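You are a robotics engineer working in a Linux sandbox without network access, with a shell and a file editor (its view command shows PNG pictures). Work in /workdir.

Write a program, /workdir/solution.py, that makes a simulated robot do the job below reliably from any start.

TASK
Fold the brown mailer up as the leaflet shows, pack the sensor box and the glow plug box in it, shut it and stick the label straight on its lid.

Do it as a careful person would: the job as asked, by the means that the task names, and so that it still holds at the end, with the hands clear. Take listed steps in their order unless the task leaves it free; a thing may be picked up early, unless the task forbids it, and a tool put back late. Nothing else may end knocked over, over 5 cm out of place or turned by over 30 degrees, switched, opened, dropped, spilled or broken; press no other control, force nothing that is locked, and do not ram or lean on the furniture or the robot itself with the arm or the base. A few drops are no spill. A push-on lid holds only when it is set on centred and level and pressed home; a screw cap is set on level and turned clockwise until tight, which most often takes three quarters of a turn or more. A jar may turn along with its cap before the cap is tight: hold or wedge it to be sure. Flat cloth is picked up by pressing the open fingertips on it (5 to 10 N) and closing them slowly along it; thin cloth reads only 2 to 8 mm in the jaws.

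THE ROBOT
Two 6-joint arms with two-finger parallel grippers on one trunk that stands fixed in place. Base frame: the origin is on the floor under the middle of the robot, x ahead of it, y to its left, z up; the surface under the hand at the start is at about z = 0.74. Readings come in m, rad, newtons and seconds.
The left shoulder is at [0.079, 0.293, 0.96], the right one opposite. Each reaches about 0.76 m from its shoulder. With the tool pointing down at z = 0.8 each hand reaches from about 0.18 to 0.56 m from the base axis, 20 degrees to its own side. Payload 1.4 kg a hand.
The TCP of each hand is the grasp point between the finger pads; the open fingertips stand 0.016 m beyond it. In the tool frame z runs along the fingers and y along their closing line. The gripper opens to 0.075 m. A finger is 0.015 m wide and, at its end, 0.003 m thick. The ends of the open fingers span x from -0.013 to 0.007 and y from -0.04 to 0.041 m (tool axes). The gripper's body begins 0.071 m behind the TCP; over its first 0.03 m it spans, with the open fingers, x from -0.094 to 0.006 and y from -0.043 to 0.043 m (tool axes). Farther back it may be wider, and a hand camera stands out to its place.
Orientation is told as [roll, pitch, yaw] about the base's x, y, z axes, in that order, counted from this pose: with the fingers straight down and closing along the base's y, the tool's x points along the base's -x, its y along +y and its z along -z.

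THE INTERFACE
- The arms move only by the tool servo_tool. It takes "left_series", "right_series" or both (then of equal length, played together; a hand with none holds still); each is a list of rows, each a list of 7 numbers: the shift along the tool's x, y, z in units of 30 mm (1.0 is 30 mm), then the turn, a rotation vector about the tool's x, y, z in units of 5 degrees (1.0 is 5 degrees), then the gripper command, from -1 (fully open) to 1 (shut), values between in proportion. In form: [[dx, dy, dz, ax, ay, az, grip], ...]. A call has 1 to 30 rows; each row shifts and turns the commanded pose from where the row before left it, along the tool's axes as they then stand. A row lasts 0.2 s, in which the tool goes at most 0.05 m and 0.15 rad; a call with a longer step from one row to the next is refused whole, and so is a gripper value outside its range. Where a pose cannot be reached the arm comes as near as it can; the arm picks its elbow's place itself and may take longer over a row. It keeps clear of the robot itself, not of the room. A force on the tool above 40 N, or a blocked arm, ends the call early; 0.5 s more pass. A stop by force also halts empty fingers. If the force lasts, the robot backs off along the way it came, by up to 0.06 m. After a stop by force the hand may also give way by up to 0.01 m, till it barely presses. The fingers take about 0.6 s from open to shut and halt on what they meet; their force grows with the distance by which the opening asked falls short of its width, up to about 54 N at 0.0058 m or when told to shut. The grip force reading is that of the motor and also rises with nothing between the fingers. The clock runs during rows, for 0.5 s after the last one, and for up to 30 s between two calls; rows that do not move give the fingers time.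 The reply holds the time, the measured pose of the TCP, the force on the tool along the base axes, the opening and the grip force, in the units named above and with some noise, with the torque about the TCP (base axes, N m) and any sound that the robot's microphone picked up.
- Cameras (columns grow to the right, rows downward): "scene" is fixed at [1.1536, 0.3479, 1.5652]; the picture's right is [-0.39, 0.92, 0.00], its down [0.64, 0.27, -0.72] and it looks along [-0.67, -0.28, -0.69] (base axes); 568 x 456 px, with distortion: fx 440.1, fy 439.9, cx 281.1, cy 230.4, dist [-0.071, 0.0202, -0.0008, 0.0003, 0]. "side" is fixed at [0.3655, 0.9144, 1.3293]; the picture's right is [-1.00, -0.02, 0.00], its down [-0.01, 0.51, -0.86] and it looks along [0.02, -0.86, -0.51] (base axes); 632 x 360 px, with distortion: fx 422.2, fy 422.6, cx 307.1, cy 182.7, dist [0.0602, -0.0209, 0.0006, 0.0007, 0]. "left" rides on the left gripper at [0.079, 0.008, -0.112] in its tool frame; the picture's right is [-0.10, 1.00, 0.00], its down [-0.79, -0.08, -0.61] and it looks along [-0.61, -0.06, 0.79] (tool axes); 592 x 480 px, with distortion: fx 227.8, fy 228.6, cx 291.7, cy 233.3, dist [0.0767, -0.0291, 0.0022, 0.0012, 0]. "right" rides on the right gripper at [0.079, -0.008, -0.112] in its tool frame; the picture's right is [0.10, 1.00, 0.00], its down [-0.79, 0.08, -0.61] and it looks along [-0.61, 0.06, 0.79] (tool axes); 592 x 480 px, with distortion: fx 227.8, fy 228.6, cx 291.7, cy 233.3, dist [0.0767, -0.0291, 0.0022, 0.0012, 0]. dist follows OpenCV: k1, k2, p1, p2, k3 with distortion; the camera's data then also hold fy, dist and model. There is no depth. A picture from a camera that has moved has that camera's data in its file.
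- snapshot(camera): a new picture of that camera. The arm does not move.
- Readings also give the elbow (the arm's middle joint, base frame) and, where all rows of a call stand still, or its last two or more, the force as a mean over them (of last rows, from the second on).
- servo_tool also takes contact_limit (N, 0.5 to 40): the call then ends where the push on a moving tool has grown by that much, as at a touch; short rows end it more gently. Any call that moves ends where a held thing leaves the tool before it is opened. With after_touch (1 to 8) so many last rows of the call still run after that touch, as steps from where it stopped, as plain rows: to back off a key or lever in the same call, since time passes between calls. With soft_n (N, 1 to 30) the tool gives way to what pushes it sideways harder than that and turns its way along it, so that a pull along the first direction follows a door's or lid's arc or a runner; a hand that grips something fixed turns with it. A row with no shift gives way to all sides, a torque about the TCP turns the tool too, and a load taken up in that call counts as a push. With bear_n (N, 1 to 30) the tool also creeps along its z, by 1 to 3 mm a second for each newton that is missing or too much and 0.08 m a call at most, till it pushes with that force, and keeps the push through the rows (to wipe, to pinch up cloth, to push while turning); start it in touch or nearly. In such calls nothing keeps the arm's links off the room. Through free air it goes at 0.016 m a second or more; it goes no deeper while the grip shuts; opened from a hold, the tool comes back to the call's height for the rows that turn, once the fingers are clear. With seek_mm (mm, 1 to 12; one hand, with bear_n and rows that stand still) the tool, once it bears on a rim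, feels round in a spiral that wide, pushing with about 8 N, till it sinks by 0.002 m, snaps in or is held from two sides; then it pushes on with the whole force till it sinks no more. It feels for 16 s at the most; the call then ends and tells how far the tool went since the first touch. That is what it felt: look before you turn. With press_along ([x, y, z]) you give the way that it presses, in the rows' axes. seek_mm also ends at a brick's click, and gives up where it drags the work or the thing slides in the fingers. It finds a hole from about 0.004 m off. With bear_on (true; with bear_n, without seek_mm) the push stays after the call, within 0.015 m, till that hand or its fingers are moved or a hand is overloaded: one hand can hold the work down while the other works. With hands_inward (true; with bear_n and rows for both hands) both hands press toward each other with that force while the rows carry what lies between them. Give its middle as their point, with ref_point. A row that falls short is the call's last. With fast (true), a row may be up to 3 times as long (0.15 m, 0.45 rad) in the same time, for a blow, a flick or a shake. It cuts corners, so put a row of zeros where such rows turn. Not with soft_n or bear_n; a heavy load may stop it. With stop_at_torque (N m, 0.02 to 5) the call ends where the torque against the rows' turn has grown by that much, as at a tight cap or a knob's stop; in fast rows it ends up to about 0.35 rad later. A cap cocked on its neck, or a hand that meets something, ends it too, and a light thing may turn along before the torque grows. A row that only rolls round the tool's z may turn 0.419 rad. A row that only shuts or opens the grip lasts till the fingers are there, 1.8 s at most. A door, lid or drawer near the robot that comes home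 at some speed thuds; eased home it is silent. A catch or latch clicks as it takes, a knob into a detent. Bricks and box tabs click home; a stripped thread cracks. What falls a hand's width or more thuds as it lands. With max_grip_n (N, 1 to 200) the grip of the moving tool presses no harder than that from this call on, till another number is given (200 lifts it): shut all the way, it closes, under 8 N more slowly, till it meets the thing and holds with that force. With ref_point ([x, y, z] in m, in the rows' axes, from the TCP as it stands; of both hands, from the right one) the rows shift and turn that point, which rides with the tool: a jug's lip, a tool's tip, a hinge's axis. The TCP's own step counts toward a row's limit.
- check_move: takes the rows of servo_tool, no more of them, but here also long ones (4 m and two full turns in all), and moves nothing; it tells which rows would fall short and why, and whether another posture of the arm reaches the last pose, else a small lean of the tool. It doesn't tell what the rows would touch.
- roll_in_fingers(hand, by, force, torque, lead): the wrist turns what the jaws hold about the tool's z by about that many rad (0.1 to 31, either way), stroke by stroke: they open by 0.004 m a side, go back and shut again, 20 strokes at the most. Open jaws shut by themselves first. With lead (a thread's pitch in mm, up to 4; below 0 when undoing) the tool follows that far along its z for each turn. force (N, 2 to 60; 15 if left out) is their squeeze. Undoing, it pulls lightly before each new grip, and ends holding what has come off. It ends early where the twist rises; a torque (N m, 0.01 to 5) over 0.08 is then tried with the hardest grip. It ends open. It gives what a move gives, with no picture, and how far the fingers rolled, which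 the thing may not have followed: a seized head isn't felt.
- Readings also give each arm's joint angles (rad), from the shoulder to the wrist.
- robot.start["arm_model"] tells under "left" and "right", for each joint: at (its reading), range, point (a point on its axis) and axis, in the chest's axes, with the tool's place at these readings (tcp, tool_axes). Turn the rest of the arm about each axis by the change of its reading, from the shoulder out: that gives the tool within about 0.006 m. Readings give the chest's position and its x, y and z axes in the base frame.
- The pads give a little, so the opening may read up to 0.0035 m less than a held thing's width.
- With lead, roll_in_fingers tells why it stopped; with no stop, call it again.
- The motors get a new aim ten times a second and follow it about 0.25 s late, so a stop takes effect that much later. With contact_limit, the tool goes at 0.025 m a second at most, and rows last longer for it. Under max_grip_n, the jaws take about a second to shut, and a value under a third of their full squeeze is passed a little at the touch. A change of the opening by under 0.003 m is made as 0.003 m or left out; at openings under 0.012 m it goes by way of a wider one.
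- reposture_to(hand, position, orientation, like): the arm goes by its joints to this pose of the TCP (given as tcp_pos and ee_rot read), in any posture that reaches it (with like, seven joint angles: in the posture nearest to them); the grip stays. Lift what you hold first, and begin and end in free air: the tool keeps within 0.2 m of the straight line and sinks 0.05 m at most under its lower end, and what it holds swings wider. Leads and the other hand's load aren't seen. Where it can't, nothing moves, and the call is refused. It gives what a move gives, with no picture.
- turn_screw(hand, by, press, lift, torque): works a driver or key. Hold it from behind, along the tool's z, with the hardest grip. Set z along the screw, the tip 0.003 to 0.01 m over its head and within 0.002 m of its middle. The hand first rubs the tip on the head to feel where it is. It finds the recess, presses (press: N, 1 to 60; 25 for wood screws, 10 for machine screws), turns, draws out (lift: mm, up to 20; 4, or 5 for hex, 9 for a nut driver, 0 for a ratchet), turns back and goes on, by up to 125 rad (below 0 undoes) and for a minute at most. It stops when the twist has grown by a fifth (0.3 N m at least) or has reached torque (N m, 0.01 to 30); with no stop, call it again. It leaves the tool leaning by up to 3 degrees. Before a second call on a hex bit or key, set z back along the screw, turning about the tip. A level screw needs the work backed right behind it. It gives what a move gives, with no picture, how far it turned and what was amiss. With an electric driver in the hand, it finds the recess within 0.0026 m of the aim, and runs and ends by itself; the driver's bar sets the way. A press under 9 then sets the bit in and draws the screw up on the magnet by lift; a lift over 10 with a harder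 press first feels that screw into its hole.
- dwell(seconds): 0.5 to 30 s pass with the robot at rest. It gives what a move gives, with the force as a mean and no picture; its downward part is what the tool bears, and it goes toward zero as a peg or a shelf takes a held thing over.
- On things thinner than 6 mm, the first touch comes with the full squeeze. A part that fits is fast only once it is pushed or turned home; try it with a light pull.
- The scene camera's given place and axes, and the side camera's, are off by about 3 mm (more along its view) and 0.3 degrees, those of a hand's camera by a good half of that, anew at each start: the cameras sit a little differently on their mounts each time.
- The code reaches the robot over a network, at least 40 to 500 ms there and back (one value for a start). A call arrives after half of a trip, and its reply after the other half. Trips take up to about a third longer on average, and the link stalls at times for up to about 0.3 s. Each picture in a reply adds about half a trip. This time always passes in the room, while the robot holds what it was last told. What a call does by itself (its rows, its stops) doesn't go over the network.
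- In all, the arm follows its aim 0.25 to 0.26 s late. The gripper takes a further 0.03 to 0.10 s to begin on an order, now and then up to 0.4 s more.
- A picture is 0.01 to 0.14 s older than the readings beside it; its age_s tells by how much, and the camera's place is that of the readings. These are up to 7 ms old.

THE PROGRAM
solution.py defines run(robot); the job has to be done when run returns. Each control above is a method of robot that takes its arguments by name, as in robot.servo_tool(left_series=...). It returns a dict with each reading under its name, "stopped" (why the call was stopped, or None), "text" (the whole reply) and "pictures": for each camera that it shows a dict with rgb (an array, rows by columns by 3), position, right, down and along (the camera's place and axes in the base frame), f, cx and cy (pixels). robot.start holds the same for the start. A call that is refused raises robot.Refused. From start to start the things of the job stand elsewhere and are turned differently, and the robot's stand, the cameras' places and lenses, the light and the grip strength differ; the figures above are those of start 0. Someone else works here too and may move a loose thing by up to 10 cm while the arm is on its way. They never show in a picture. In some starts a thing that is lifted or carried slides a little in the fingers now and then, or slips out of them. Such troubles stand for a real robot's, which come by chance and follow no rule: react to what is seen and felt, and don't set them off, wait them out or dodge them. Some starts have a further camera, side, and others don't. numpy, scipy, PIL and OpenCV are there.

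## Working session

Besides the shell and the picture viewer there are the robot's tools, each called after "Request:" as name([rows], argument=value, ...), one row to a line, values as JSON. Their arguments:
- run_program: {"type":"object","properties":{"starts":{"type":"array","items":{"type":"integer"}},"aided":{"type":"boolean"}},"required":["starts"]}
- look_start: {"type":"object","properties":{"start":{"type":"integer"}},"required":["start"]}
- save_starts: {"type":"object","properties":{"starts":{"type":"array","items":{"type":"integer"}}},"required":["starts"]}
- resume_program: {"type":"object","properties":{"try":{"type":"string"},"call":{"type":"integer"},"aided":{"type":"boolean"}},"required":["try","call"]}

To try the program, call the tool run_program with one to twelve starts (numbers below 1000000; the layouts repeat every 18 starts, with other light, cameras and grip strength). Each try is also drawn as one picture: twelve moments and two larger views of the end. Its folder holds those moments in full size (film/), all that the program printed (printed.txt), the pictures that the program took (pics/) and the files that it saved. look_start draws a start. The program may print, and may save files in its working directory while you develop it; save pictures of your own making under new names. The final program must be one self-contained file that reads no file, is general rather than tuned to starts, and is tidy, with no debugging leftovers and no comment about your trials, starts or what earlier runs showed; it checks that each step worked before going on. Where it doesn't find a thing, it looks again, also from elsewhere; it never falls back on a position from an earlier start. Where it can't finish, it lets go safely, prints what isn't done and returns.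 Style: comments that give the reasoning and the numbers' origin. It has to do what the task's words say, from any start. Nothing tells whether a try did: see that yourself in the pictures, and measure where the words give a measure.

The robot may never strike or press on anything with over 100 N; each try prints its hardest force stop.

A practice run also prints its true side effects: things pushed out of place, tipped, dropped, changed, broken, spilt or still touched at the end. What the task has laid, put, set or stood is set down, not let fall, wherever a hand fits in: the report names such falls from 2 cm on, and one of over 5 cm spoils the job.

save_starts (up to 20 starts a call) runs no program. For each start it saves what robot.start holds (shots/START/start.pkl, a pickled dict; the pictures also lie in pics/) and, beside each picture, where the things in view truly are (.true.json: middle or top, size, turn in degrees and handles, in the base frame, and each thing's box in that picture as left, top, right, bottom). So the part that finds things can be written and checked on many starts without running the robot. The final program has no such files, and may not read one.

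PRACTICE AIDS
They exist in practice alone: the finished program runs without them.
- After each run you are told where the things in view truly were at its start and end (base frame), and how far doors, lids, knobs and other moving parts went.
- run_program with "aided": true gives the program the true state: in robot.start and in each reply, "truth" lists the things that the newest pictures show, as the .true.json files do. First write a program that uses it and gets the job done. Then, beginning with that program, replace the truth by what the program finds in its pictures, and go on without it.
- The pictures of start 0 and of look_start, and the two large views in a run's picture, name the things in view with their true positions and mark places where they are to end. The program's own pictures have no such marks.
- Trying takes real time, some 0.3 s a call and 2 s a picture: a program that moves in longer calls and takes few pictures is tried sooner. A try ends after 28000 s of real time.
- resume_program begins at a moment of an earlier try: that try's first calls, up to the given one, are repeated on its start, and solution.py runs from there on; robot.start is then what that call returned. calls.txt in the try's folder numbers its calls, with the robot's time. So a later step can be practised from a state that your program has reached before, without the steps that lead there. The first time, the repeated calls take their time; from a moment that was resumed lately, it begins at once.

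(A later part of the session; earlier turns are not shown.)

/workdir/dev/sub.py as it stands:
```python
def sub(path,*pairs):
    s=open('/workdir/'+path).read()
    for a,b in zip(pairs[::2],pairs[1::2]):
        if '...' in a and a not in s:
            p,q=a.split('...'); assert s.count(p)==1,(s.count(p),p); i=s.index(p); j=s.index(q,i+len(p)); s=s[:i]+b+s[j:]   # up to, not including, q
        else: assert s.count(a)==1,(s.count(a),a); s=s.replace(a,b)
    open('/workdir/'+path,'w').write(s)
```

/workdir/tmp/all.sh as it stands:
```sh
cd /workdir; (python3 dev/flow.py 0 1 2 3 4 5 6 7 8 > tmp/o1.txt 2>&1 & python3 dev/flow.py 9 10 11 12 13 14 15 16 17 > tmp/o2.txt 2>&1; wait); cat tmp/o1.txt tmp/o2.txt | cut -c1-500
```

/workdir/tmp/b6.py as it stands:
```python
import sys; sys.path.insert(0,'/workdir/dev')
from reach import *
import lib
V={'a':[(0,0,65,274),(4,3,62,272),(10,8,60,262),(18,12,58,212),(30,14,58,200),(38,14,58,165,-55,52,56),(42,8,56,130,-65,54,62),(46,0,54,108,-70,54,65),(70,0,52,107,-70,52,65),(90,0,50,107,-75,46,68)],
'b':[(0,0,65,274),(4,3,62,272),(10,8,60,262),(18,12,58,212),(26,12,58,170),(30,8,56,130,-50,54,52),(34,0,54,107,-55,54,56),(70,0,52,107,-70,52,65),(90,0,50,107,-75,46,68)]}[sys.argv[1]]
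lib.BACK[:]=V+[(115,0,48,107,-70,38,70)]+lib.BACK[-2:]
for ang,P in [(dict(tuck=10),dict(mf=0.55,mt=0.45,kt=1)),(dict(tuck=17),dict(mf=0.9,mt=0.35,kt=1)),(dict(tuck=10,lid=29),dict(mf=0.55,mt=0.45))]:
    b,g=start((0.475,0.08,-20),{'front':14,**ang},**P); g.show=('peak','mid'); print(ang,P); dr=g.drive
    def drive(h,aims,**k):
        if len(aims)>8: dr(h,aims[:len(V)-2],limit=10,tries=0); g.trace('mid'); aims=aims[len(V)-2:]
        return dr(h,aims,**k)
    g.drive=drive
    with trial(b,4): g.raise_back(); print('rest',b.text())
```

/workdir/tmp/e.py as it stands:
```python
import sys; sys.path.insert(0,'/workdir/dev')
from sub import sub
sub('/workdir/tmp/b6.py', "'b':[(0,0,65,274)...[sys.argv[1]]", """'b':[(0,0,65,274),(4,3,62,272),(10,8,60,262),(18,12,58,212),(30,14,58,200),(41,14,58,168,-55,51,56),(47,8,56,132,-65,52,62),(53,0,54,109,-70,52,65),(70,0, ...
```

```bash
cd /workdir && cat src/40_vision.py src/30_mailer.py
```

```text
# ------------------------------------------------------------------ pictures

class View:
    """One picture, its lens, and the camera's pose (read at first, then corrected)."""

    def __init__(self, camera, picture, joints):
        self.camera, self.joints = camera, joints
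        self.rgb = np.asarray(picture["rgb"])
        self.height, self.width = self.rgb.shape[:2]
        self.focal = np.array([picture["f"], picture.get("fy", picture["f"])])
        self.centre = np.array([picture["cx"], picture["cy"]])
        self.dist = np.array(picture.get("dist", np.zeros(5)), float)
        axes = np.array([picture[k] for k in ("right", "down", "along")], float).T
        self.read = pose(picture["position"], Rotation.from_matrix(axes).as_matrix())
        self.pose = self.read
        self.jitter = np.zeros(6)
        # Logarithms turn the light's strength and a camera's colour cast into plain offsets.
        logs = np.log(self.rgb.astype(np.float32) + 6)
        self.warmth = cv2.GaussianBlur(logs[..., 0] - logs[..., 2], (0, 0), 0.7)
        self.light = cv2.GaussianBlur(logs.mean(-1), (0, 0), 0.6)

    @property
    def eye(self):
        return self.pose[:3, 3]

    def project(self, P):
        """Pixels of base-frame points; those far outside the view land far outside the picture."""
        c = (np.asarray(P, float) - self.eye) @ self.pose[:3, :3]
        xy = c[..., :2] / np.maximum(c[..., 2:], 1e-3)
        x, y = xy[..., 0], xy[..., 1]
        r2 = x * x + y * y
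        near = np.minimum(r2, 3.0)      # the distortion polynomial holds only inside the picture
        k1, k2, p1, p2, k3 = self.dist
        radial = 1 + near * (k1 + near * (k2 + near * k3))
        fade = near / np.maximum(r2, 1e-12)
        u = x * radial + fade * (2 * p1 * x * y + p2 * (r2 + 2 * x * x))
        v = y * radial + fade * (2 * p2 * x * y + p1 * (r2 + 2 * y * y))
        return np.clip(np.stack([u, v], -1) * self.focal + self.centre, -2e4, 2e4)

    def rays(self, uv):
        """Base-frame directions through pixels."""
        K = np.array([[self.focal[0], 0, self.centre[0]], [0, self.focal[1], self.centre[1]], [0, 0, 1]])
        xy = cv2.undistortPoints(np.asarray(uv, float).reshape(-1, 1, 2), K, self.dist)[:, 0]
        return unit(np.c_[xy, np.ones(len(xy))] @ self.pose[:3, :3].T)

    def on_level(self, uv, z):
        """Where the rays through pixels meet the level z."""
        d = self.rays(uv)
        return self.eye + d * ((z - self.eye[2]) / np.minimum(d[:, 2], -1e-6))[:, None]

    def holds(self, uv, border=3):
        return ((uv[..., 0] > border) & (uv[..., 0] < self.width - 1 - border)
                & (uv[..., 1] > border) & (uv[..., 1] < self.height - 1 - border))

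    @staticmethod
    def sample(image, uv, order=1):
        return map_coordinates(image, [uv[..., 1], uv[..., 0]], order=order, mode="nearest")

    def fill(self, mask, P, value=1):
        cv2.fillPoly(mask, [np.round(self.project(P) * 8).astype(np.int32)], value, shift=3)


def hidden_by_panels(poses, eye, P, owner):
    """Which of the points P lie behind a panel other than their own."""
    hidden = np.zeros(len(P), bool)
    for k, name in enumerate(NAMES):
        back = inverse(poses[name])
        e, p = apply(back, eye), apply(back, P)
        rise = p[:, 2] - e[2]
        t = (CARD / 2 - e[2]) / np.where(np.abs(rise) < 1e-9, 1e-9, rise)
        ahead = (owner != k) & (t > 0) & ((1 - t) * np.linalg.norm(p - e, axis=1) > 0.004)
        hit = (e + t[:, None] * (p - e))[:, :2]
        a = PANELS[name][3]
        b = np.roll(a, -1, 0)
        spans = (a[:, 1] > hit[:, 1:]) != (b[:, 1] > hit[:, 1:])
        cross = a[:, 0] + (hit[:, 1:] - a[:, 1]) * (b[:, 0] - a[:, 0]) / np.where(b[:, 1] == a[:, 1], 1, b[:, 1] - a[:, 1])
        hidden |= ahead & ((spans & (hit[:, :1] < cross)).sum(1) % 2 == 1)
    return hidden


def mailer_mask(view, poses):
    mask = np.zeros((view.height, view.width), np.uint8)
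    for name in NAMES:
        for z in (0, CARD):
            view.fill(mask, apply(poses[name], np.c_[OUTLINES[name], np.full(len(OUTLINES[name]), z)]))
    return cv2.morphologyEx(mask, cv2.MORPH_CLOSE, np.ones((3, 3), np.uint8))


def silhouette(view, poses):
    """Points of the model that lie on its outline in this picture, with their outward pixel directions."""
    frames = np.array([poses[name] for name in NAMES])[RIM_OWNER]
    P = np.einsum("nij,nj->ni", frames[:, :3, :3], RIM_PLACE) + frames[:, :3, 3]
    N = np.einsum("nij,nj->ni", frames[:, :3, :3], RIM_NORMAL)
    up = frames[:, :3, 2]
    uv = view.project(P)
    along = view.project(P + 1e-4 * np.cross(up, N)) - uv
    n = unit(np.c_[along[:, 1], -along[:, 0]])
    n *= np.sign(((view.project(P + 1e-4 * N) - uv) * n).sum(1))[:, None]
    # Of the card's two faces, the one that stands farther out draws the outline.
    P = P + up * (CARD / 2) * np.sign(((view.project(P + 1e-4 * up) - uv) * n).sum(1))[:, None]
    uv = view.project(P)
    mask = mailer_mask(view, poses)
    free = view.holds(uv, 5)
    for d in (2.0, 4.0):
        free &= view.sample(mask, uv + d * n, 0) == 0
    return P[free], n[free], RIM_OWNER[free]


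def find_edges(view, P, n, reach, blocked):
    """Pixel offsets along n to where brown card ends, and which of them were found."""
    steps = np.arange(-reach - 3, reach + 3.01, 0.5)
    line = view.project(P)[:, None] + steps[None, :, None] * n[:, None]
    warmth, light = view.sample(view.warmth, line), view.sample(view.light, line)
    usable = view.holds(line, 1) & (view.sample(blocked, line, 0) == 0)
    # Card is about 0.45 warmer than the table; the dark gripper and the shadowed floor give no edge.
    drop = (warmth[:, :-6] - warmth[:, 6:]) * usable[:, :-6] * usable[:, 6:]
    drop *= (light[:, 6:] > np.log(55)) & (light[:, :-6] > np.log(28))
    steps = steps[3:-3]
    best = np.clip(np.argmax(drop * (1 - 0.35 * np.abs(steps) / reach), 1), 3, len(steps) - 4)
    rows, window = np.arange(len(P))[:, None], best[:, None] + np.arange(-3, 4)
    peak = drop[rows[:, 0], best]
    weight = np.maximum(drop[rows, window] - 0.5 * peak[:, None], 1e-6)
    seen = usable[:, len(usable[0]) // 2] if len(P) else np.zeros(0, bool)
    return (weight * steps[window]).sum(1) / weight.sum(1), peak > 0.17, seen


ANCESTRY = np.zeros((len(NAMES), len(CREASES)), bool)
for _k, _name in enumerate(NAMES):
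    while _name != "floor":
        ANCESTRY[_k, CREASES.index(_name)] = True
        _name = PANELS[_name][0]


def twist_pose(T, twist):
    """T shifted by twist[:3] and turned in place by twist[3:]."""
    return pose(T[:3, 3] + twist[:3], turn(twist[3:]) @ T[:3, :3])


class Tracker:
    """One Kalman filter for the mailer, both arms' errors and the fixed cameras' errors.

    The mailer's outline is known, so each picture of it both finds the mailer and
    calibrates the camera that took it, and with a hand camera the arm.
    """

    def __init__(self, chains):
        self.chains = chains
        spreads = {"mailer": np.r_[0.1, 0.1, 1.0, np.full(len(CREASES), 1e-3)]}
        spreads.update({hand: ARM_SPREAD for hand in HANDS})
        spreads.update({camera: np.r_[[0.004] * 3, [rad(0.3)] * 3] for camera in ("scene", "side")})
        ends = np.cumsum([len(s) for s in spreads.values()])
        self.part = {key: slice(end - len(s), end) for (key, s), end in zip(spreads.items(), ends)}
        self.x = np.zeros(ends[-1])
        self.cov = np.diag(np.concatenate(list(spreads.values())) ** 2)

    def __getitem__(self, key):
        return self.x[self.part[key]]

    @property
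    def frame(self):
        return frame_at(self.x[:3])

    def angle(self, crease):
        return deg(self.x[3 + CREASES.index(crease)])

    def doubt(self, crease):
        i = 3 + CREASES.index(crease)
        return deg(np.sqrt(self.cov[i, i]))

    def _forget(self, i, value, spread):
        self.x[i] = value
        self.cov[i, :] = self.cov[:, i] = 0
        self.cov[i, i] = spread ** 2

    def expect(self, crease, angle, spread):
        """Start afresh on a crease that has been worked on (degrees)."""
        self._forget(3 + CREASES.index(crease), rad(angle), rad(spread))

    def expect_place(self, place, spread, turn_spread):
        for i, s in enumerate((spread, spread, turn_spread)):
            self._forget(i, place[i], s)

    def loosen(self, spread, turn_spread):
        """The mailer may have slid by about this much."""
        self.cov[:3, :3] += np.diag([spread, spread, turn_spread]) ** 2

    def camera_pose(self, view, error=None):
        error = self[view.camera] if error is None else error
        if view.camera not in HANDS:
            return twist_pose(view.read, error)
        chain, q = self.chains[view.camera], view.joints[view.camera]
        seat = inverse(chain.tip(q)) @ view.read
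        return chain.tip(q, error) @ twist_pose(seat, np.r_[error[19:22], error[16:19]])

    def place(self, view):
        view.pose = twist_pose(self.camera_pose(view), view.jitter)

    def _camera_slope(self, view):
        """How the camera's pose changes with each of its error terms."""
        error = self[view.camera]
        T = self.camera_pose(view)
        moved = [self.camera_pose(view, error + 1e-5 * e) for e in np.eye(len(error))]
        return np.array([np.r_[M[:3, 3] - T[:3, 3], turn_of(M[:3, :3] @ T[:3, :3].T)] for M in moved]).T / 1e-5

    def robot_mask(self, view):
        """Pixels that the arms may cover, drawn as rows of discs along their links."""
        mask = np.zeros((view.height, view.width), np.uint8)
        for hand in HANDS:
            if hand == view.camera:
                continue
            chain, q = self.chains[hand], view.joints[hand]
            points, T = chain.links(q)[1], chain.tip(q, self[hand])
            wrist, palm = apply(T, [-0.044, 0, -0.17]), apply(T, [-0.044, 0, -0.10])
            rods = [(points[0], points[2], 0.055), (points[2], points[3], 0.055), (points[3], points[4], 0.05),
                    (points[4], wrist, 0.045), (wrist, palm, 0.045)]
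            for a, b, radius in rods:
                P = np.linspace(a, b, 12)
                depth = (P - view.eye) @ view.pose[:3, 2]
                for uv, d in zip(view.project(P), depth):
                    if d > 0.05 and view.holds(uv, -150):
                        cv2.circle(mask, tuple(uv.astype(int)), int(view.focal[0] * radius / d), 1, -1)
        return mask

    def _slopes(self, view, poses, P, n, owner):
        """Change of each point's pixel along n with the mailer's state and with the camera's pose."""
        uv = view.project(P)
        g = np.stack([((view.project(P + 1e-5 * e) - uv) * n).sum(1) for e in (X, Y, Z)], 1) / 1e-5
        moment = np.cross(P, g)
        columns = [g[:, 0], g[:, 1], (moment - np.cross(poses["floor"][:3, 3], g))[:, 2]]
        for i, name in enumerate(CREASES):
            point, axis = apply(poses[name], PANELS[name][1]), poses[name][:3, :3] @ PANELS[name][2]
            columns.append((moment - np.cross(point, g)) @ axis * ANCESTRY[owner, i])
        return np.array(columns).T, -np.c_[g, moment - np.cross(view.eye, g)]

    def update(self, views, reaches=(12, 8, 5, 3, 3)):
        """Fit everything to the outline in these pictures, searching that many pixels round by round.

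        Returns the share of the expected outline that was found in place.
        """
        prior, information = self.x.copy(), np.linalg.inv(self.cov)
        slope = [self._camera_slope(view) for view in views]
        blocked = []
        for view in views:
            self.place(view)
            blocked.append(self.robot_mask(view))
        # Play in the joints leaves each hand picture about 0.6 mm and 0.1 degrees off the arm's model.
        play = {True: np.r_[[0.0006] * 3, [rad(0.1)] * 3], False: np.r_[[0.0002] * 3, [rad(0.02)] * 3]}
        size, count = len(self.x), len(views)
        for reach in reaches:
            poses, found = panel_poses(self["mailer"]), []
            for view, mask in zip(views, blocked):
                self.place(view)
                P, n, owner = silhouette(view, poses)
                offset, good, seen = find_edges(view, P, n, reach, mask)
                by_mailer, by_camera = self._slopes(view, poses, P, n, owner)
                J = np.zeros((len(P), size + 6 * count))
                J[:, self.part["mailer"]] = by_mailer
                J[:, self.part[view.camera]] = by_camera @ slope[len(found)]
                J[:, size + 6 * len(found):][:, :6] = by_camera
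                found.append((J, offset, good, seen, owner))
            J, offset, good, seen, owner = (np.concatenate(part) for part in zip(*found))
            known = np.diag(np.r_[np.zeros(size), np.concatenate([play[v.camera in HANDS] for v in views]) ** -2.0])
            known[:size, :size] = information
            away = np.r_[self.x - prior, np.concatenate([view.jitter for view in views])]
            step, rest = np.zeros(len(away)), offset
            for _ in range(4):
                # Neighbouring points share their errors, so each counts as 1.2 px, not its true 0.3 px.
                weight = good / (1 + (rest / max(0.7, reach / 4)) ** 2) / max(1.2, reach / 3) ** 2
                normal = (J.T * weight) @ J + known
                step = np.linalg.solve(normal, (J.T * weight) @ offset - known @ away)
                rest = offset - J @ step
            self.x += step[:size]
            for view, jitter in zip(views, step[size:].reshape(-1, 6)):
                view.jitter = view.jitter + jitter
        self.cov = np.linalg.inv(normal)[:size, :size]
        for view in views:
            self.place(view)
        return (good & (np.abs(rest) < 1.5)).sum() / max(1, (good | seen).sum())


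def find_blank(views, tracker):
    """Rough x, y and yaw of the flat blank: its outline is slid and turned over a map of brown."""
    cell, cells = 0.005, 260
    origin = np.array([-0.15, -0.65])
    grid = np.stack(np.meshgrid(*[origin[i] + cell * np.arange(cells) for i in (0, 1)]), -1)
    level = np.dstack([grid, np.full(grid.shape[:2], TABLE + CARD)])
    votes = np.zeros(grid.shape[:2], np.float32)
    for view in views:
        tracker.place(view)
        uv = view.project(level)
        light, warmth = view.sample(view.light, uv), view.sample(view.warmth, uv)
        usable = view.holds(uv) & (view.sample(tracker.robot_mask(view), uv, 0) == 0)
        table = usable & (light > np.percentile(light[usable], 75))
        extra = warmth - np.median(warmth[table])
        votes += usable * (light > np.median(light[table]) - 1.1) * np.clip((extra - 0.22) / 0.1, -1, 1)
    best, half = (-np.inf,), 62
    for yaw in rad(np.arange(-180, 180, 3)):
        shape = np.zeros((2 * half + 1,) * 2, np.uint8)
        for name in NAMES:
            corners = PANELS[name][3] @ turn(Z * yaw)[:2, :2].T / cell + half
            cv2.fillPoly(shape, [np.round(corners * 8).astype(np.int32)], 1, shift=3)
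        pattern = 2.0 * shape - cv2.dilate(shape, np.ones((9, 9), np.uint8))
        score = cv2.matchTemplate(votes, pattern.astype(np.float32), cv2.TM_CCORR)
        row, column = np.unravel_index(np.argmax(score), score.shape)
        best = max(best, (score[row, column] / shape.sum(), *(origin + cell * (np.array([column, row]) + half)), yaw))
    return np.array(best[1:]), best[0]


# ------------------------------------------------------------------ the mailer's shape
# Measured on rectified pictures of the flat blank, in mm. The mailer's frame has its origin under
# the middle of the floor panel, x along the front wall to the right and y toward the lid.

CARD = 0.0028                      # thickness
SIDE_X, TOP_X, INNER_X, END_X = 93.4, 160.2, 167.1, 231.5   # creases and end of a side wall
EAR_X, EAR_END, WING_X = 90.0, 139.5, 82.0
WALL_Y, LID_Y, TUCK_Y, TUCK_END, FRONT_END = 54.0, 121.0, 225.2, 286.0, 120.3


def _panels():
    """name: (parent, point on the crease, crease axis, outline)."""
    def whole(half):
        return half + [(-x, y) for x, y in half[::-1]]

    corner = [(57 + 20 * np.cos(a), 265.8 + 20 * np.sin(a)) for a in rad([0, 22, 45, 68, 90])]
    ear = [(EAR_X, 58), (EAR_END, 59), (EAR_END, 102), (116, 117), (EAR_X, 118)]
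    panels = {
        "floor": (None, (0, 0), X, whole([(SIDE_X, -WALL_Y), (SIDE_X, WALL_Y)])),
        "front": ("floor", (0, -WALL_Y), -X,
                  whole([(0.1, -109.5), (8, -112.5), (11, -FRONT_END), (EAR_X, -FRONT_END), (EAR_X, -WALL_Y)])),
        "back": ("floor", (0, WALL_Y), X, whole([(EAR_X, WALL_Y), (EAR_X, LID_Y)])),
        "lid": ("back", (0, LID_Y), X, whole([(WING_X, LID_Y), (WING_X, TUCK_Y)])),
        "tuck": ("lid", (0, TUCK_Y), X, whole([(77, TUCK_Y)] + corner)),
    }
    sided = {
        "front ear": ("front", EAR_X, [(x, -y) for x, y in ear]),
        "back ear": ("back", EAR_X, ear),
        "wing": ("lid", WING_X, [(WING_X, 123.5), (95, 125.5), (105, 131), (120, 143.6), (EAR_END, 167.5),
                                 (EAR_END, 198), (WING_X, 219.3)]),
        "outer": ("floor", SIDE_X, [(SIDE_X, -55.2), (TOP_X, -55.2), (TOP_X, 55.2), (SIDE_X, 55.2)]),
        "top": ("outer", TOP_X, [(TOP_X, -51.5), (INNER_X, -51.3), (INNER_X, 51.3), (TOP_X, 51.5)]),
        "inner": ("top", INNER_X, [(INNER_X, -51.3), (END_X, -48), (END_X, 48), (INNER_X, 51.3)]),
    }
    for side, s in (("left", -1), ("right", 1)):
        for name, (parent, x, outline) in sided.items():
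            parent = parent if parent in panels else f"{side} {parent}"
            panels[f"{side} {name}"] = (parent, (s * x, 0), -s * Y, [(s * a, b) for a, b in outline])
    return {name: (parent, mm(*point, CARD * 500), axis, np.array(outline) / 1000)
            for name, (parent, point, axis, outline) in panels.items()}


PANELS = _panels()
NAMES = list(PANELS)
CREASES = NAMES[1:]
SIDE = {"left": -1, "right": 1}    # sign of x in the mailer's frame


def _rim(step=0.006):
    """Points along every panel's outline: panel number, place and outward normal, all unfolded."""
    owner, place, normal = [], [], []
    for k, name in enumerate(NAMES):
        outline = PANELS[name][3]
        way = np.sign(cv2.contourArea(outline.astype(np.float32), oriented=True))
        for a, b in zip(outline, np.roll(outline, -1, 0)):
            n = int(round(np.linalg.norm(b - a) / step))
            for t in (np.arange(n) + 0.5) / max(n, 1):
                owner.append(k)
                place.append([*(a + t * (b - a)), CARD / 2])
                normal.append(way * unit([b[1] - a[1], a[0] - b[0], 0]))
    return np.array(owner), np.array(place), np.array(normal)


RIM_OWNER, RIM_PLACE, RIM_NORMAL = _rim()


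def frame_at(place):
    """The frame on the table at x, y, yaw; for rows of them, a stack of frames."""
    place = np.asarray(place, float)
    frame = np.broadcast_to(pose(TABLE * Z), place.shape[:-1] + (4, 4)).copy()
    c, s = np.cos(place[..., 2]), np.sin(place[..., 2])
    frame[..., 0, 0], frame[..., 0, 1], frame[..., 1, 0], frame[..., 1, 1] = c, -s, s, c
    frame[..., :2, 3] = place[..., :2]
    return frame


def place_of(frame):
    return np.r_[frame[:2, 3], np.arctan2(frame[1, 0], frame[0, 0])]


def panel_poses(state):
    """Where each panel's unfolded coordinates lie. state: x, y, yaw, then the creases' angles."""
    poses = {"floor": frame_at(state[:3])}
    for name, angle in zip(CREASES, state[3:]):
        parent, point, axis, _ = PANELS[name]
        poses[name] = poses[parent] @ about(point, axis * angle)
    return poses


def panel_blocks(state, names=NAMES):
    poses = panel_poses(state)
    return [block(poses[name], [*PANELS[name][3].min(0), 0], [*PANELS[name][3].max(0), CARD]) for name in names]


def fine_outline(name, step=0.02):
    """A panel's outline with enough points to bend with a lens's distortion."""
    outline = PANELS[name][3]
    return np.vstack([np.linspace(a, b, int(np.linalg.norm(b - a) / step) + 1, endpoint=False)
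                      for a, b in zip(outline, np.roll(outline, -1, 0))])


OUTLINES = {name: fine_outline(name) for name in NAMES}

BOXES = {"glow plug box": mm(115, 30, 19), "sensor box": mm(75, 42, 21)}
```

```bash
cd /workdir && sed -i "s#'/workdir/tmp/b6.py'#'tmp/b6.py'#" tmp/e.py && python3 tmp/e.py && time python3 tmp/b6.py b 2>&1 | cut -c1-400
```

```text
{'tuck': 10} {'mf': 0.55, 'mt': 0.45, 'kt': 1}
mid       t=36 (476,79,-21) up -0 tilt 0 front=14 back=54 lid=34 tuck=-8 | table/Ltip:5 floor/Rb:17 back/Lb:3 | hits lefttip/tuck:9 table/lefttip:5
peak      t=75 (473,70,-16) up -0 tilt 0 front=14 back=137 tuck=-9 RW=-3 | floor/Rb:17 back/La:6 back/Lb:6 Rtip/R_wing:1 | hits lid/righttip:1 righttip/right_wing:1
rest (473,73,-16) up -0 tilt 0 front=14 back=81 lid=14 tuck=-9
10s calls 47
{'tuck': 17} {'mf': 0.9, 'mt': 0.35, 'kt': 1}
mid       t=35 (475,78,-20) up -0 tilt 0 front=14 back=53 lid=10 tuck=17 | floor/Rb:17 back/Lb:3 lid/Lb:1 | hits lefttip/tuck:1
peak      t=75 (493,55,-22) up -0 tilt 0 front=14 back=135 tuck=30 | floor/Rb:13 back/La:7 back/Lb:4 R4/tuck:9 | hits right4/tuck:7
rest (488,73,-20) up -0 tilt 0 front=14 back=80 lid=3 tuck=18
14s calls 47
{'tuck': 10, 'lid': 29} {'mf': 0.55, 'mt': 0.45}
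mid       t=35 (474,80,-20) up -0 tilt 0 front=14 back=53 lid=29 tuck=10 | floor/Rb:17 back/Lb:3 lid/Lb:0 | hits lefttip/tuck:2
peak      t=75 (471,72,-16) up -0 tilt 0 front=14 back=140 lid=-4 tuck=10 RW=-4 | floor/Rb:18 back/La:6 back/Lb:5 lid/Rtip:0 Rtip/R_wing:1 | hits right4/tuck:3 righttip/tuck:0 righttip/right_wing:1 lid/righttip:0
rest (471,74,-16) up -0 tilt 0 front=14 back=83 lid=3 tuck=10
10s calls 47
real	0m35.428s
user	0m35.176s
sys	0m0.111s
```

```bash
cd /workdir && cat src/50_rig.py src/25_shape.py
```

```text
# ------------------------------------------------------------------ moving the arms

FULL_OPENING = 0.075
ROWS_PER_CALL, ROW_TIME = 30, 0.2
# Ways round things, shortest first: how far the hand rises, draws back toward its shoulder and steps aside.
DETOURS = sorted(((rise, back, aside) for rise in (0, 0.04, 0.1, 0.18, 0.25) for back in (0, 0.05, 0.11)
                  for aside in (0, 0.06, 0.14)), key=lambda way: np.dot(way, [1, 1.2, 1.4]))
# Friction keeps each joint this far behind its aim (rad), so the aim is led by as much.
LAG = np.array([0.003, 0.012, 0.010, 0.006, 0.006, 0.006])
# N m per rad between a joint and its aim, from pressing on the table and reading the force.
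STIFFNESS = np.array([80.0, 80.0, 80.0, 10.0, 10.0, 10.0])
# Rad per N m between a motor and its link: pressed on the table, the tips read 3 to 8 mm too low.
FLEX = np.array([0.0005, 0.0007, 0.0005, 0.008, 0.010, 0.010])


def tool(point, to_camera, lean=0.0, toward=None):
    """A fingertip pose. Upright, the fingers point down and the camera stands out along to_camera;
    from there the wrist is leant by `lean` degrees toward the level direction `toward`."""
    x = unit([to_camera[0], to_camera[1], 0])
    R = np.array([x, np.cross(-Z, x), -Z]).T
    if lean:
        R = turn(rad(lean) * np.cross(Z, unit(x if toward is None else toward))) @ R
    return pose(point, R)


class Aim:
    """A waypoint: the fingertips' pose, the opening (None keeps it), and the force and torque
    that they are to put on the work there."""

    def __init__(self, at, width=None, force=(0, 0, 0), torque=(0, 0, 0)):
        self.at, self.width, self.push = at, width, np.r_[force, torque].astype(float)

    def within(self, frame):
        R = frame[:3, :3]
        return Aim(frame @ self.at, self.width, R @ self.push[:3], R @ self.push[3:])

    def moved(self, d):
        return Aim(shifted(self.at, d), self.width)

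    def pushing(self, force):
        return Aim(self.at, self.width, force)


class Arm:
    """What is known of one arm's command; the rows of servo_tool are steps from the last one."""

    def __init__(self, chain, joints):
        self.chain, self.width = chain, FULL_OPENING
        self.load = NO_LOAD                 # balls that fill what the hand carries
        self.restart(joints)

    def restart(self, joints):
        self.q = joints.copy()              # where the joints are meant to be
        self.push = np.zeros(6)
        self.lead = np.zeros(6)             # against friction
        self.late = False
        self.aim = self.chain.tip(joints)   # the pose that the robot has been given

    @property
    def knot(self):
        return np.r_[self.q, self.push, self.width]

    def wound(self, knot):
        """The joint aims that make the soft joints deliver a knot's force."""
        return knot[:6] + self.chain.jacobian(knot[:6]).T @ knot[6:12] * (1 / STIFFNESS + FLEX)

    def bend(self):
        """How much farther the motors have turned than the links, under the present force."""
        return self.chain.jacobian(self.q).T @ self.push * FLEX

    def row(self, knot):
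        """The row that leads to a knot of a path: six joint positions, force, torque and opening."""
        self.lead = np.clip(self.lead + 2 * (knot[:6] - self.q), -LAG, LAG)
        self.q, self.push, self.width = knot[:6], knot[6:12], knot[12]
        aim = self.chain.tip(np.clip(self.wound(knot) + self.lead, *(self.chain.range + [0.004, -0.004]).T))
        # A row may not be longer than 0.05 m and 0.15 rad; what is left over goes into the next.
        length = max(np.divide(gap(self.aim @ inverse(TIP), aim @ inverse(TIP)), [0.045, 0.14]))
        self.late = length > 1
        aim = between(self.aim, aim, 1 / length) if self.late else aim
        step = TIP @ inverse(self.aim) @ aim @ inverse(TIP)
        self.aim = aim
        grip = np.clip(1 - 2 * self.width / FULL_OPENING, -1, 1)
        return [*(step[:3, 3] / 0.03).tolist(), *(deg(turn_of(step[:3, :3])) / 5).tolist(), float(grip)]


class Rig:
    """The robot, moved in true base-frame poses of the fingertips."""

    def __init__(self, robot):
        self.robot, self.reading = robot, robot.start
        chest = np.array(self.reading["chest position"])
        self.chains = {hand: Chain(self.reading["arm_model"][hand], chest) for hand in HANDS}
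        self.arms = {hand: Arm(self.chains[hand], self.joints(hand)) for hand in HANDS}
        self.tracker = Tracker(self.chains)
        self.clicks = 0
        self.fixed_cameras = [c for c in ("scene", "side") if c in robot.start["pictures"]]

    def joints(self, hand):
        return np.array(self.reading[hand + "_joint angles"])[JOINTS]

    def width(self, hand):
        return self.reading[hand + "_gripper_width"]

    def force(self, hand):
        return np.array(self.reading[hand + "_contact_force"])

    def tip(self, hand):
        """Where the fingertips are."""
        return self.chains[hand].tip(self.joints(hand) - self.arms[hand].bend(), self.tracker[hand])

    def goal(self, hand):
        """Where they were last sent."""
        return self.chains[hand].tip(self.arms[hand].q, self.tracker[hand])

    def behind(self, hand):
        return (self.goal(hand) - self.tip(hand))[:3, 3]

    def view(self, camera, picture=None):
        picture = picture or self.robot.snapshot(camera=camera)["pictures"][camera]
        view = View(camera, picture, {hand: self.joints(hand) for hand in HANDS})
        self.tracker.place(view)
        return view

    def plan(self, hand, aims, speed):
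        """Knots, a row apart, along straight lines through the aims."""
        arm, error = self.arms[hand], self.tracker[hand]
        knot, last, path = arm.knot, self.goal(hand), []
        for aim in aims:
            start, end = knot[6:], np.r_[aim.push, knot[12] if aim.width is None else aim.width]
            change = end - start
            distance, angle = gap(last, aim.at)
            distance = max(distance, np.linalg.norm(change[:3]) / 700)   # the arm gives about 700 N/m
            angle += 0.02 * np.linalg.norm(change[:3])                   # and the wrist up to 0.02 rad/N
            rows = max(distance / (speed * ROW_TIME), angle / min(0.11, speed * ROW_TIME * 8), abs(change[6]) / 0.025)
            rows = max(1, int(np.ceil(rows - 1e-6)))
            for i in range(1, rows + 1):
                q = arm.chain.solve(between(last, aim.at, i / rows), error)
                if arm.chain.margin(q) < 0:
                    raise Failed(f"the {hand} hand cannot reach where it has to go")
                knot = np.r_[q, start + change * i / rows]
                path.append(knot)
            last = aim.at
        return path

    def balls(self, hand, q=None, width=None):
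        """Balls that fill an arm where it is meant to be, or at other joint readings."""
        arm, error = self.arms[hand], self.tracker[hand]
        q = (arm.q if q is None else q) + arm.chain.offsets(arm.q, error)
        centres, radii = arm_balls(arm.chain, q, arm.width if width is None else width, arm.load)
        return apply(arm.chain.foot(error), centres), radii

    def check_room(self, paths):
        balls = {hand: self.balls(hand, paths[hand][:, :6], paths[hand][:, 12].max()) if hand in paths
                 else self.balls(hand) for hand in HANDS}
        # The robot itself judges the poses that it is given, which lie up to 9 cm beyond a pressing hand.
        given = [arm_balls(self.chains[hand], np.array([self.arms[hand].wound(knot) for knot in path]), path[:, 12].max())
                 for hand, path in paths.items()]
        if apart(*balls.values()).min() < 0.006 or min(clearance(b, [BEAM]).min() for b in [*balls.values(), *given]) < 0.002:
            raise Failed("the arm would touch the robot")

    def play(self, paths, **options):
        """Runs joint paths of one or both arms together; the shorter one is stretched."""
        count = max(len(path) for path in paths.values())
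        for hand, path in paths.items():
            knots = np.vstack([self.arms[hand].knot, path])
            at = np.linspace(0, len(path), count + 1)[1:]
            paths[hand] = np.array([np.interp(at, np.arange(len(knots)), column) for column in knots.T]).T
        self.check_room(paths)
        rows = {hand: [self.arms[hand].row(knot) for knot in path] for hand, path in paths.items()}
        while any(self.arms[hand].late for hand in paths):
            count += 1
            for hand, path in paths.items():
                rows[hand].append(self.arms[hand].row(path[-1]))
        for first in range(0, count, ROWS_PER_CALL):
            series = {hand + "_series": rows[hand][first:first + ROWS_PER_CALL] for hand in paths}
            before = {hand: self.joints(hand) for hand in HANDS}
            self.reading = self.robot.servo_tool(**series, **options)
            self.clicks += str(self.reading.get("heard")).count("click")
            short = [hand for hand in paths if any(key.startswith(hand + " hand out of reach") for key in self.reading)]
            if self.reading["stopped"] or short:
                # The robot has dropped the old command and goes on from where the arm stands.
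                holds = {hand: [self.arms[hand].knot] for hand in HANDS if hand not in paths and self.arms[hand].push.any()}
                for hand in HANDS if self.reading["stopped"] else paths:
                    self.arms[hand].restart(self.joints(hand) if hand in paths else before[hand])
                if holds and self.reading["stopped"]:
                    self.play({hand: path * 3 for hand, path in holds.items()})
                return False
        return True

    def move(self, hand, aims, speed=0.15, **options):
        return self.move_both({hand: aims}, speed, **options)

    def move_both(self, ways, speed=0.15, **options):
        return self.play({hand: self.plan(hand, aims, speed) for hand, aims in ways.items()}, **options)

    def grip(self, hand, width, **options):
        self.play({hand: [np.r_[self.arms[hand].knot[:12], width]]}, **options)

    def correction(self, hand, axes):
        """The change of force, along the given axes, that would bring the fingertips to their goal."""
        J = self.chains[hand].jacobian(self.arms[hand].q)[:3]
        give = axes @ (J * (1 / STIFFNESS + FLEX)) @ J.T @ axes.T
        return np.linalg.solve(give, axes @ self.behind(hand)) @ axes

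    def drive(self, hand, aims, step=0.014, axes=(X, Y, Z), limit=16.0, tolerance=0.003, tries=3, **options):
        """Follows a path against a load; tells whether the hand got to its end. The arm gives
        3 to 7 mm a newton, so after each short step the force is raised by what it fell behind."""
        arm, axes = self.arms[hand], np.array(axes)
        stops, last, width = [], self.goal(hand), arm.width
        for aim in aims:
            n = max(1, int(np.ceil(np.dot(gap(last, aim.at), [1, 0.05]) / step - 0.3)))
            new = width if aim.width is None else aim.width
            stops += [Aim(between(last, aim.at, t), width + t * (new - width)) for t in np.arange(1, n + 1) / n]
            last, width = aim.at, new
        halts = 0
        for i, stop in enumerate(stops + (stops[-1:] or [Aim(last)]) * tries):
            if i >= len(stops) and np.linalg.norm(axes @ self.behind(hand)) < tolerance:
                return True
            force = arm.push[:3] + 0.9 * self.correction(hand, axes)
            halts += not self.move(hand, [stop.pushing(force * min(1, limit / (np.linalg.norm(force) + 1e-9)))], 0.1, **options)
            if halts > 2:
                raise Failed(f"the {hand} arm is held up")
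        return np.linalg.norm(axes @ self.behind(hand)) < 2 * tolerance

    def travel(self, hand, aim, obstacles, room=0.015):
        """Goes through free air, joint by joint, by the first of some detours that keeps clear."""
        arm, chain, error = self.arms[hand], self.chains[hand], self.tracker[hand]
        width = arm.width if aim.width is None else aim.width
        ends = self.goal(hand), aim.at
        last = chain.solve(aim.at, error)
        if chain.margin(last) < 0:
            raise Failed(f"the {hand} hand cannot reach where it has to go")
        other, best = self.balls(OTHER[hand]), (-room, None)
        for rise, back, aside in DETOURS:
            level = max(T[2, 3] for T in ends) + rise
            stops = [chain.solve(shifted(T, Z * (level - T[2, 3]) - SIDE[hand] * aside * Y
                                         + back * unit((chain.point[0] - T[:3, 3]) * [1, 1, 0])), error)
                     for T in ends if rise or back or aside]
            stops = [arm.q] + [np.clip(q, *(chain.range + [0.05, -0.05]).T) for q in stops if not np.isnan(q).any()] + [last]
            q = np.vstack([np.linspace(a, b, self._rows(chain, a, b) + 1)[1:] for a, b in zip(stops, stops[1:])])
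            balls = self.balls(hand, np.vstack([arm.q, q]), max(width, arm.width))
            to_robot = np.minimum(clearance(balls, [BEAM]), apart(balls, other) - 0.012)
            if to_robot[1:].min() < 0.003:
                continue
            # Near its ends a way may be as tight as the ends themselves are.
            gaps = np.minimum(clearance(balls, obstacles), to_robot)
            slack = 0.002 * np.arange(len(gaps)) - 0.004
            allowed = np.minimum(room, np.minimum(gaps[0] + slack, gaps[-1] + slack[::-1]))
            best = max(best, ((gaps - allowed).min(), q), key=lambda pair: pair[0])
            if best[0] >= 0:
                break
        q = best[1]
        if q is None:
            raise Blocked(f"the {hand} hand finds no free way")
        done = self.play({hand: np.c_[q, np.zeros((len(q), 6)), np.linspace(arm.width, width, len(q) + 1)[1:]]})
        # A stop leaves the robot's own command a little off ours. In free air the joints show by how much.
        if done and (np.abs(self.joints(hand) - arm.q) > 0.008 + 1.5 * LAG).any():
            arm.aim, arm.q = chain.tip(self.joints(hand) + arm.lead), self.joints(hand)
            self.play({hand: [np.r_[last, np.zeros(6), width]] * 2})
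        return done

    @staticmethod
    def _rows(chain, a, b):
        """Rows for a move between two joint positions, at 0.2 m and 0.6 rad a second at most."""
        poses = chain.tip(np.linspace(a, b, 7))
        return 1 + int(6 * max(max(np.divide(gap(A, B), [0.04, 0.12])) for A, B in zip(poses, poses[1:])))


# ------------------------------------------------------------------ the robot's shape

def _hand_balls():
    """Balls (x, y, z, radius in mm, from the fingertips) that fill a hand with its fingers shut.

    The outline was measured in pictures that one hand took of the other.
    """
    balls = [(2, 0, -5, 5), (-1, 0, -17, 9), (-1, 0, -33, 12), (-20, 0, -33, 10), (-38, 0, -50, 11)]
    balls += [(x, y, -55, 13) for x in (-1, -20) for y in (-7, 7)]                       # fingers
    balls += [(x, y, -83, 17) for x in (-80, -55, -28, -3) for y in (-31, -10, 10, 31)]  # slide plate
    balls += [(x, y, -66, 10) for x in (-86, -65) for y in (-14, 14)] + [(-82, 0, -110, 17)]
    balls += [(-44, 0, z, 31) for z in (-120, -145, -170)]                               # wrist
    balls += [(x, 0, -137, 7) for x in (0, 20, 40, 60)] + [(86, 0, -136, 19)]            # camera on its stalk
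    return np.array(balls, float) / 1000


HAND_BALLS = _hand_balls()
FINGER_BALLS = 9
LINK_RADIUS = 0.034


def block(frame, low, high):
    """An obstacle: a box between two corners in a frame."""
    return inverse(frame), np.array(low, float), np.array(high, float)


BEAM = block(np.eye(4), [-0.08, -0.435, 0.807], [0.163, 0.435, 0.857])     # the trunk's cross beam
TABLE_TOP = block(np.eye(4), [-1, -1, 0], [2, 1, TABLE])
NO_LOAD = np.zeros((0, 4))


def arm_balls(chain, q, width, load=NO_LOAD):
    """Centres and radii of balls that fill an arm from the elbow on, at true joint angles q."""
    T, points, axes = chain.links(q)
    fingers, spread = HAND_BALLS[:FINGER_BALLS], np.array([0, width / 2, 0, 0])
    hand = np.vstack([fingers + spread, fingers - spread, HAND_BALLS[FINGER_BALLS:], load])
    hub = T[..., :3, :3] @ chain.hub + T[..., :3, 3]
    elbow, wrist, out = points[..., 2, :], points[..., 3, :], unit(points[..., 4, :] - hub)
    arm = [elbow + t * (wrist - elbow) for t in np.linspace(0, 1, 9)]
    arm += [hub + out * d for d in (0, 0.03, 0.055)] + [(hub + wrist) / 2]
    return np.concatenate([apply(T, hand[:, :3]), np.stack(arm, -2)], -2), np.r_[hand[:, 3], [LINK_RADIUS] * len(arm)]


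def apart(a, b):
    """The gap between two arms' balls; the robot's own guard wants 14 mm more round the thick links."""
    distance = np.linalg.norm(a[0][..., :, None, :] - b[0][..., None, :, :], axis=-1)
    first, second = (radii + 0.014 * (radii == LINK_RADIUS) for _, radii in (a, b))
    return (distance - first[:, None] - second).min((-1, -2))


def clearance(balls, blocks):
    """The gap between a set of balls and the nearest of some obstacles."""
    least = np.ones(balls[0].shape[:-2])
    for back, low, high in blocks:
        centres = apply(back, balls[0])
        outside = np.maximum(low - centres, centres - high)
        distance = np.linalg.norm(np.maximum(outside, 0), axis=-1) + np.minimum(outside.max(-1), 0)
        least = np.minimum(least, (distance - balls[1]).min(-1))
    return least
```

```bash
cd /workdir && cat > tmp/e.py <<'EOF'
import sys; sys.path.insert(0,'/workdir/dev')
from sub import sub
sub('src/60_aims.py', "BACK = [(0, 0, 65, 274)...# Where the other hand pins", """BACK = [(0, 0, 65, 274), (4, 3, 62, 272), (10, 8, 60, 262), (18, 12, 58, 212), (30, 14, 58, 200),
        (41, 14, 58, 168, -55, 51, 56), (47, 8, 56, 132, -65, 52, 62), (53, 0, 54, 109, -70, 52, 65),
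        (70, 0, 52, 107, -70, 51, 65), (90, 0, 50, 107, -75, 46, 68), (115, 0, 48, 107, -70, 38, 70),
        (140, 0, 45, 108, -60, 32, 70), (158, 0, 45, 105, -60, 30, 70)]
""")
EOF
python3 tmp/e.py; time sh tmp/all.sh | tail -60 | cut -c1-260
```

```text
0 487 calls 847s cpu 37  taken -1 30 |lffe 387 0 -30 r1.30 |lffe 387 0 -30 r1.30 |llife 475 -20 -75 r1.30 |frbe 450 0 -105 r1.30 |pgpb 375 20 -55 r1.30 |bt 400 120 -85 r0.98 |frw 350 40 -90 r1.10 (0, 1)
1 482 calls 831s cpu 28  taken -1 10 |ltfe 387 20 -30 r1.30 |llife 487 60 -70 r1.30 |frbe 425 120 -100 r1.20 |pgpb 412 100 -45 r1.30 |bt 400 120 -85 r0.98 |frw 350 0 -95 r1.08 (-15, 1)
2 479 calls 826s cpu 35  taken 1 10 |lffe 387 0 -30 r1.30 |llife 475 -20 -75 r1.30 |frbe 462 60 -105 r1.30 |pgpb 412 60 -50 r1.30 |bt 400 120 -85 r0.98 |sl 387 60 -105 r1.30 |slo 412 40 -65 r1.30 (30, -1)
3 502 calls 869s cpu 40  |lffe 412 60 -25 r1.30 |rfw 400 100 -40 |llife 475 100 -70 r1.30 |frbe 425 140 -100 r1.16 |rrw 412 200 -105 r0.77 |pgpb 437 160 -35 r1.30 |pgpb 437 160 -35 r1.30 taken 1 30 |bt 362 140 -80 r0.94 |sl 375 60 -105 r1.30 |slo 375 40 -75 r1
lifting the front flap's edge: the arm would touch the robot
4 23 calls 39s cpu 4  |lffe 375 40 -10 r1.30 FAIL lifting the front flap's edge: Failed('the arm would touch the robot') attempt:295 settle:196 <genexpr>:196 drag:36 drag:251 move_both:196 play:170 check_room:161
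5 478 calls 837s cpu 35  |lffe 387 0 -30 r1.30 |llife 475 -20 -75 r1.30 |frbe 462 80 -105 r1.29 |pgpb 412 60 -50 r1.30 |bt 400 120 -85 r0.98 |frw 350 40 -90 r1.10 |slo 350 40 -60 r1.30 (30, -1)
6 528 calls 919s cpu 52  draw draw |lffe 387 40 -30 r1.30 |lffe 387 40 -30 r1.30 |rbw 387 20 -30 r1.30 |rfw 400 80 -35 r1.30 |llife 500 20 -70 r1.30 |frfe 500 120 -110 r1.30 |rrw 450 140 -110 r1.26 |pgpb 412 100 -45 r1.30 |pgpb 412 100 -45 r1.30 |bt 375 140 -8
7 508 calls 903s cpu 42  |lffe 412 60 0 r1.22 |lffe 412 60 0 r1.22 |lffe 412 60 0 r1.22 |rbw 375 60 -35 r0.77 |lrife 350 140 -45 r1.30 |llife 475 100 -70 r1.14 |frfe 500 200 -110 r1.30 |rrw 437 160 -110 r0.84 |pgpb 412 100 -45 r1.30 |bt 350 180 -95 r0.87 |flw 
8 495 calls 862s cpu 42  |lffe 375 -20 -25 r1.08 |lffe 375 -20 -25 r1.08 |llife 475 -20 -75 r1.30 |llife 475 -20 -75 r1.30 |frbe 462 60 -105 r1.30 |pgpb 412 60 -50 r1.30 |bt 400 120 -85 r0.98 |sl 387 60 -105 r1.30 |slo 412 40 -55 r1.30 (0, -1)
9 486 calls 840s cpu 40  |lffe 387 20 -25 r1.30 |lffe 387 20 -25 r1.30 |lffe 387 20 -25 r1.30 |lrife 487 60 -70 r1.30 |frfe 500 100 -110 r1.30 |pgpb 437 120 -40 r1.30 |pgpb 437 120 -40 r1.30 taken -1 10 |bt 400 120 -85 r0.98 |sl 387 60 -105 r1.30 (0, 1)
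10 493 calls 865s cpu 41  |lffe 387 0 -30 r1.30 |lffe 387 0 -30 r1.30 |llife 475 -20 -75 r1.30 |frbe 450 0 -105 r1.30 |pgpb 375 20 -55 r1.30 |bt 400 120 -85 r0.98 |frw 362 20 -90 r1.09 |slo 387 20 -55 r1.30 (0, -1)
sticking the label on: the arm would touch the robot
11 467 calls 825s cpu 35 {('feeder', 'right', 'folding the right '): -13, ('feeder', 'right', 'folding the left w'): -13} |lffe 425 40 -25 r1.30 GAP-1 |lffe 425 40 -25 r1.30 GAP-4 |lffe 425 40 -25 r1.30 GAP-4 |lrife 500 20 -70 r1.30 |frbe 425 160 -100 r1.12 |p
12 491 calls 851s cpu 37  taken -1 30 |lffe 437 60 -20 r1.30 |lffe 437 60 -20 r1.30 |lrife 475 80 -70 r1.30 |frbe 425 120 -100 r1.19 |pgpb 412 100 -45 r1.30 |bt 400 120 -85 r0.98 |sl 387 60 -105 r1.30 |slo 412 40 -55 r1.30 no |slo 412 40 -55 r1.30 (0, -1)
13 498 calls 864s cpu 41  taken -1 30 |lffe 387 0 -30 r1.30 |lffe 387 0 -30 r1.30 |llife 500 20 -70 r1.30 |frbe 462 60 -105 r1.30 |pgpb 412 60 -50 r1.30 |bt 400 120 -85 r0.98 |frw 350 40 -90 r1.10 |slo 387 20 -55 r1.30 no |slo 387 20 -55 r1.30 (15, -1)
raising the front wall: the hands cannot move the mailer where it is needed
14 94 calls 177s cpu 16  |lffe 400 40 -5 r1.22 |lffe 400 40 -5 r1.22 |rbw 400 40 -5 r1.08 |rfw 400 120 -40 r0.94 no no no FAIL raising the front wall: Failed('the hands cannot move the mailer where it is needed') attempt:295 settle:197
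15 485 calls 848s cpu 37  taken 1 20 |lffe 387 20 -35 r1.18 |lffe 387 20 -35 r1.18 |llife 487 60 -70 r1.30 |frbe 425 160 -100 r1.12 |pgpb 412 100 -45 r1.30 |bt 400 120 -85 r0.98 |sl 387 60 -105 r1.30 |slo 412 40 -65 r1.30 (30, -1)
16 481 calls 827s cpu 31  taken -1 20 |ltfe 387 0 -30 r1.30 |llife 475 -20 -75 r1.30 |frbe 462 80 -105 r1.29 |pgpb 412 60 -50 r1.30 |bt 400 120 -85 r0.98 |sl 387 60 -105 r1.30 |slo 387 40 -75 r1.30 (-30, 1)
17 487 calls 846s cpu 34  |lffe 387 0 -30 r1.30 |llife 475 -20 -75 r1.30 |frbe 462 80 -105 r1.29 |pgpb 412 60 -50 r1.30 |bt 400 120 -85 r0.98 |frw 350 40 -90 r1.10 |slo 350 40 -60 r1.30 (30, -1)
real	5m15.857s
user	9m55.231s
sys	0m23.503s
```

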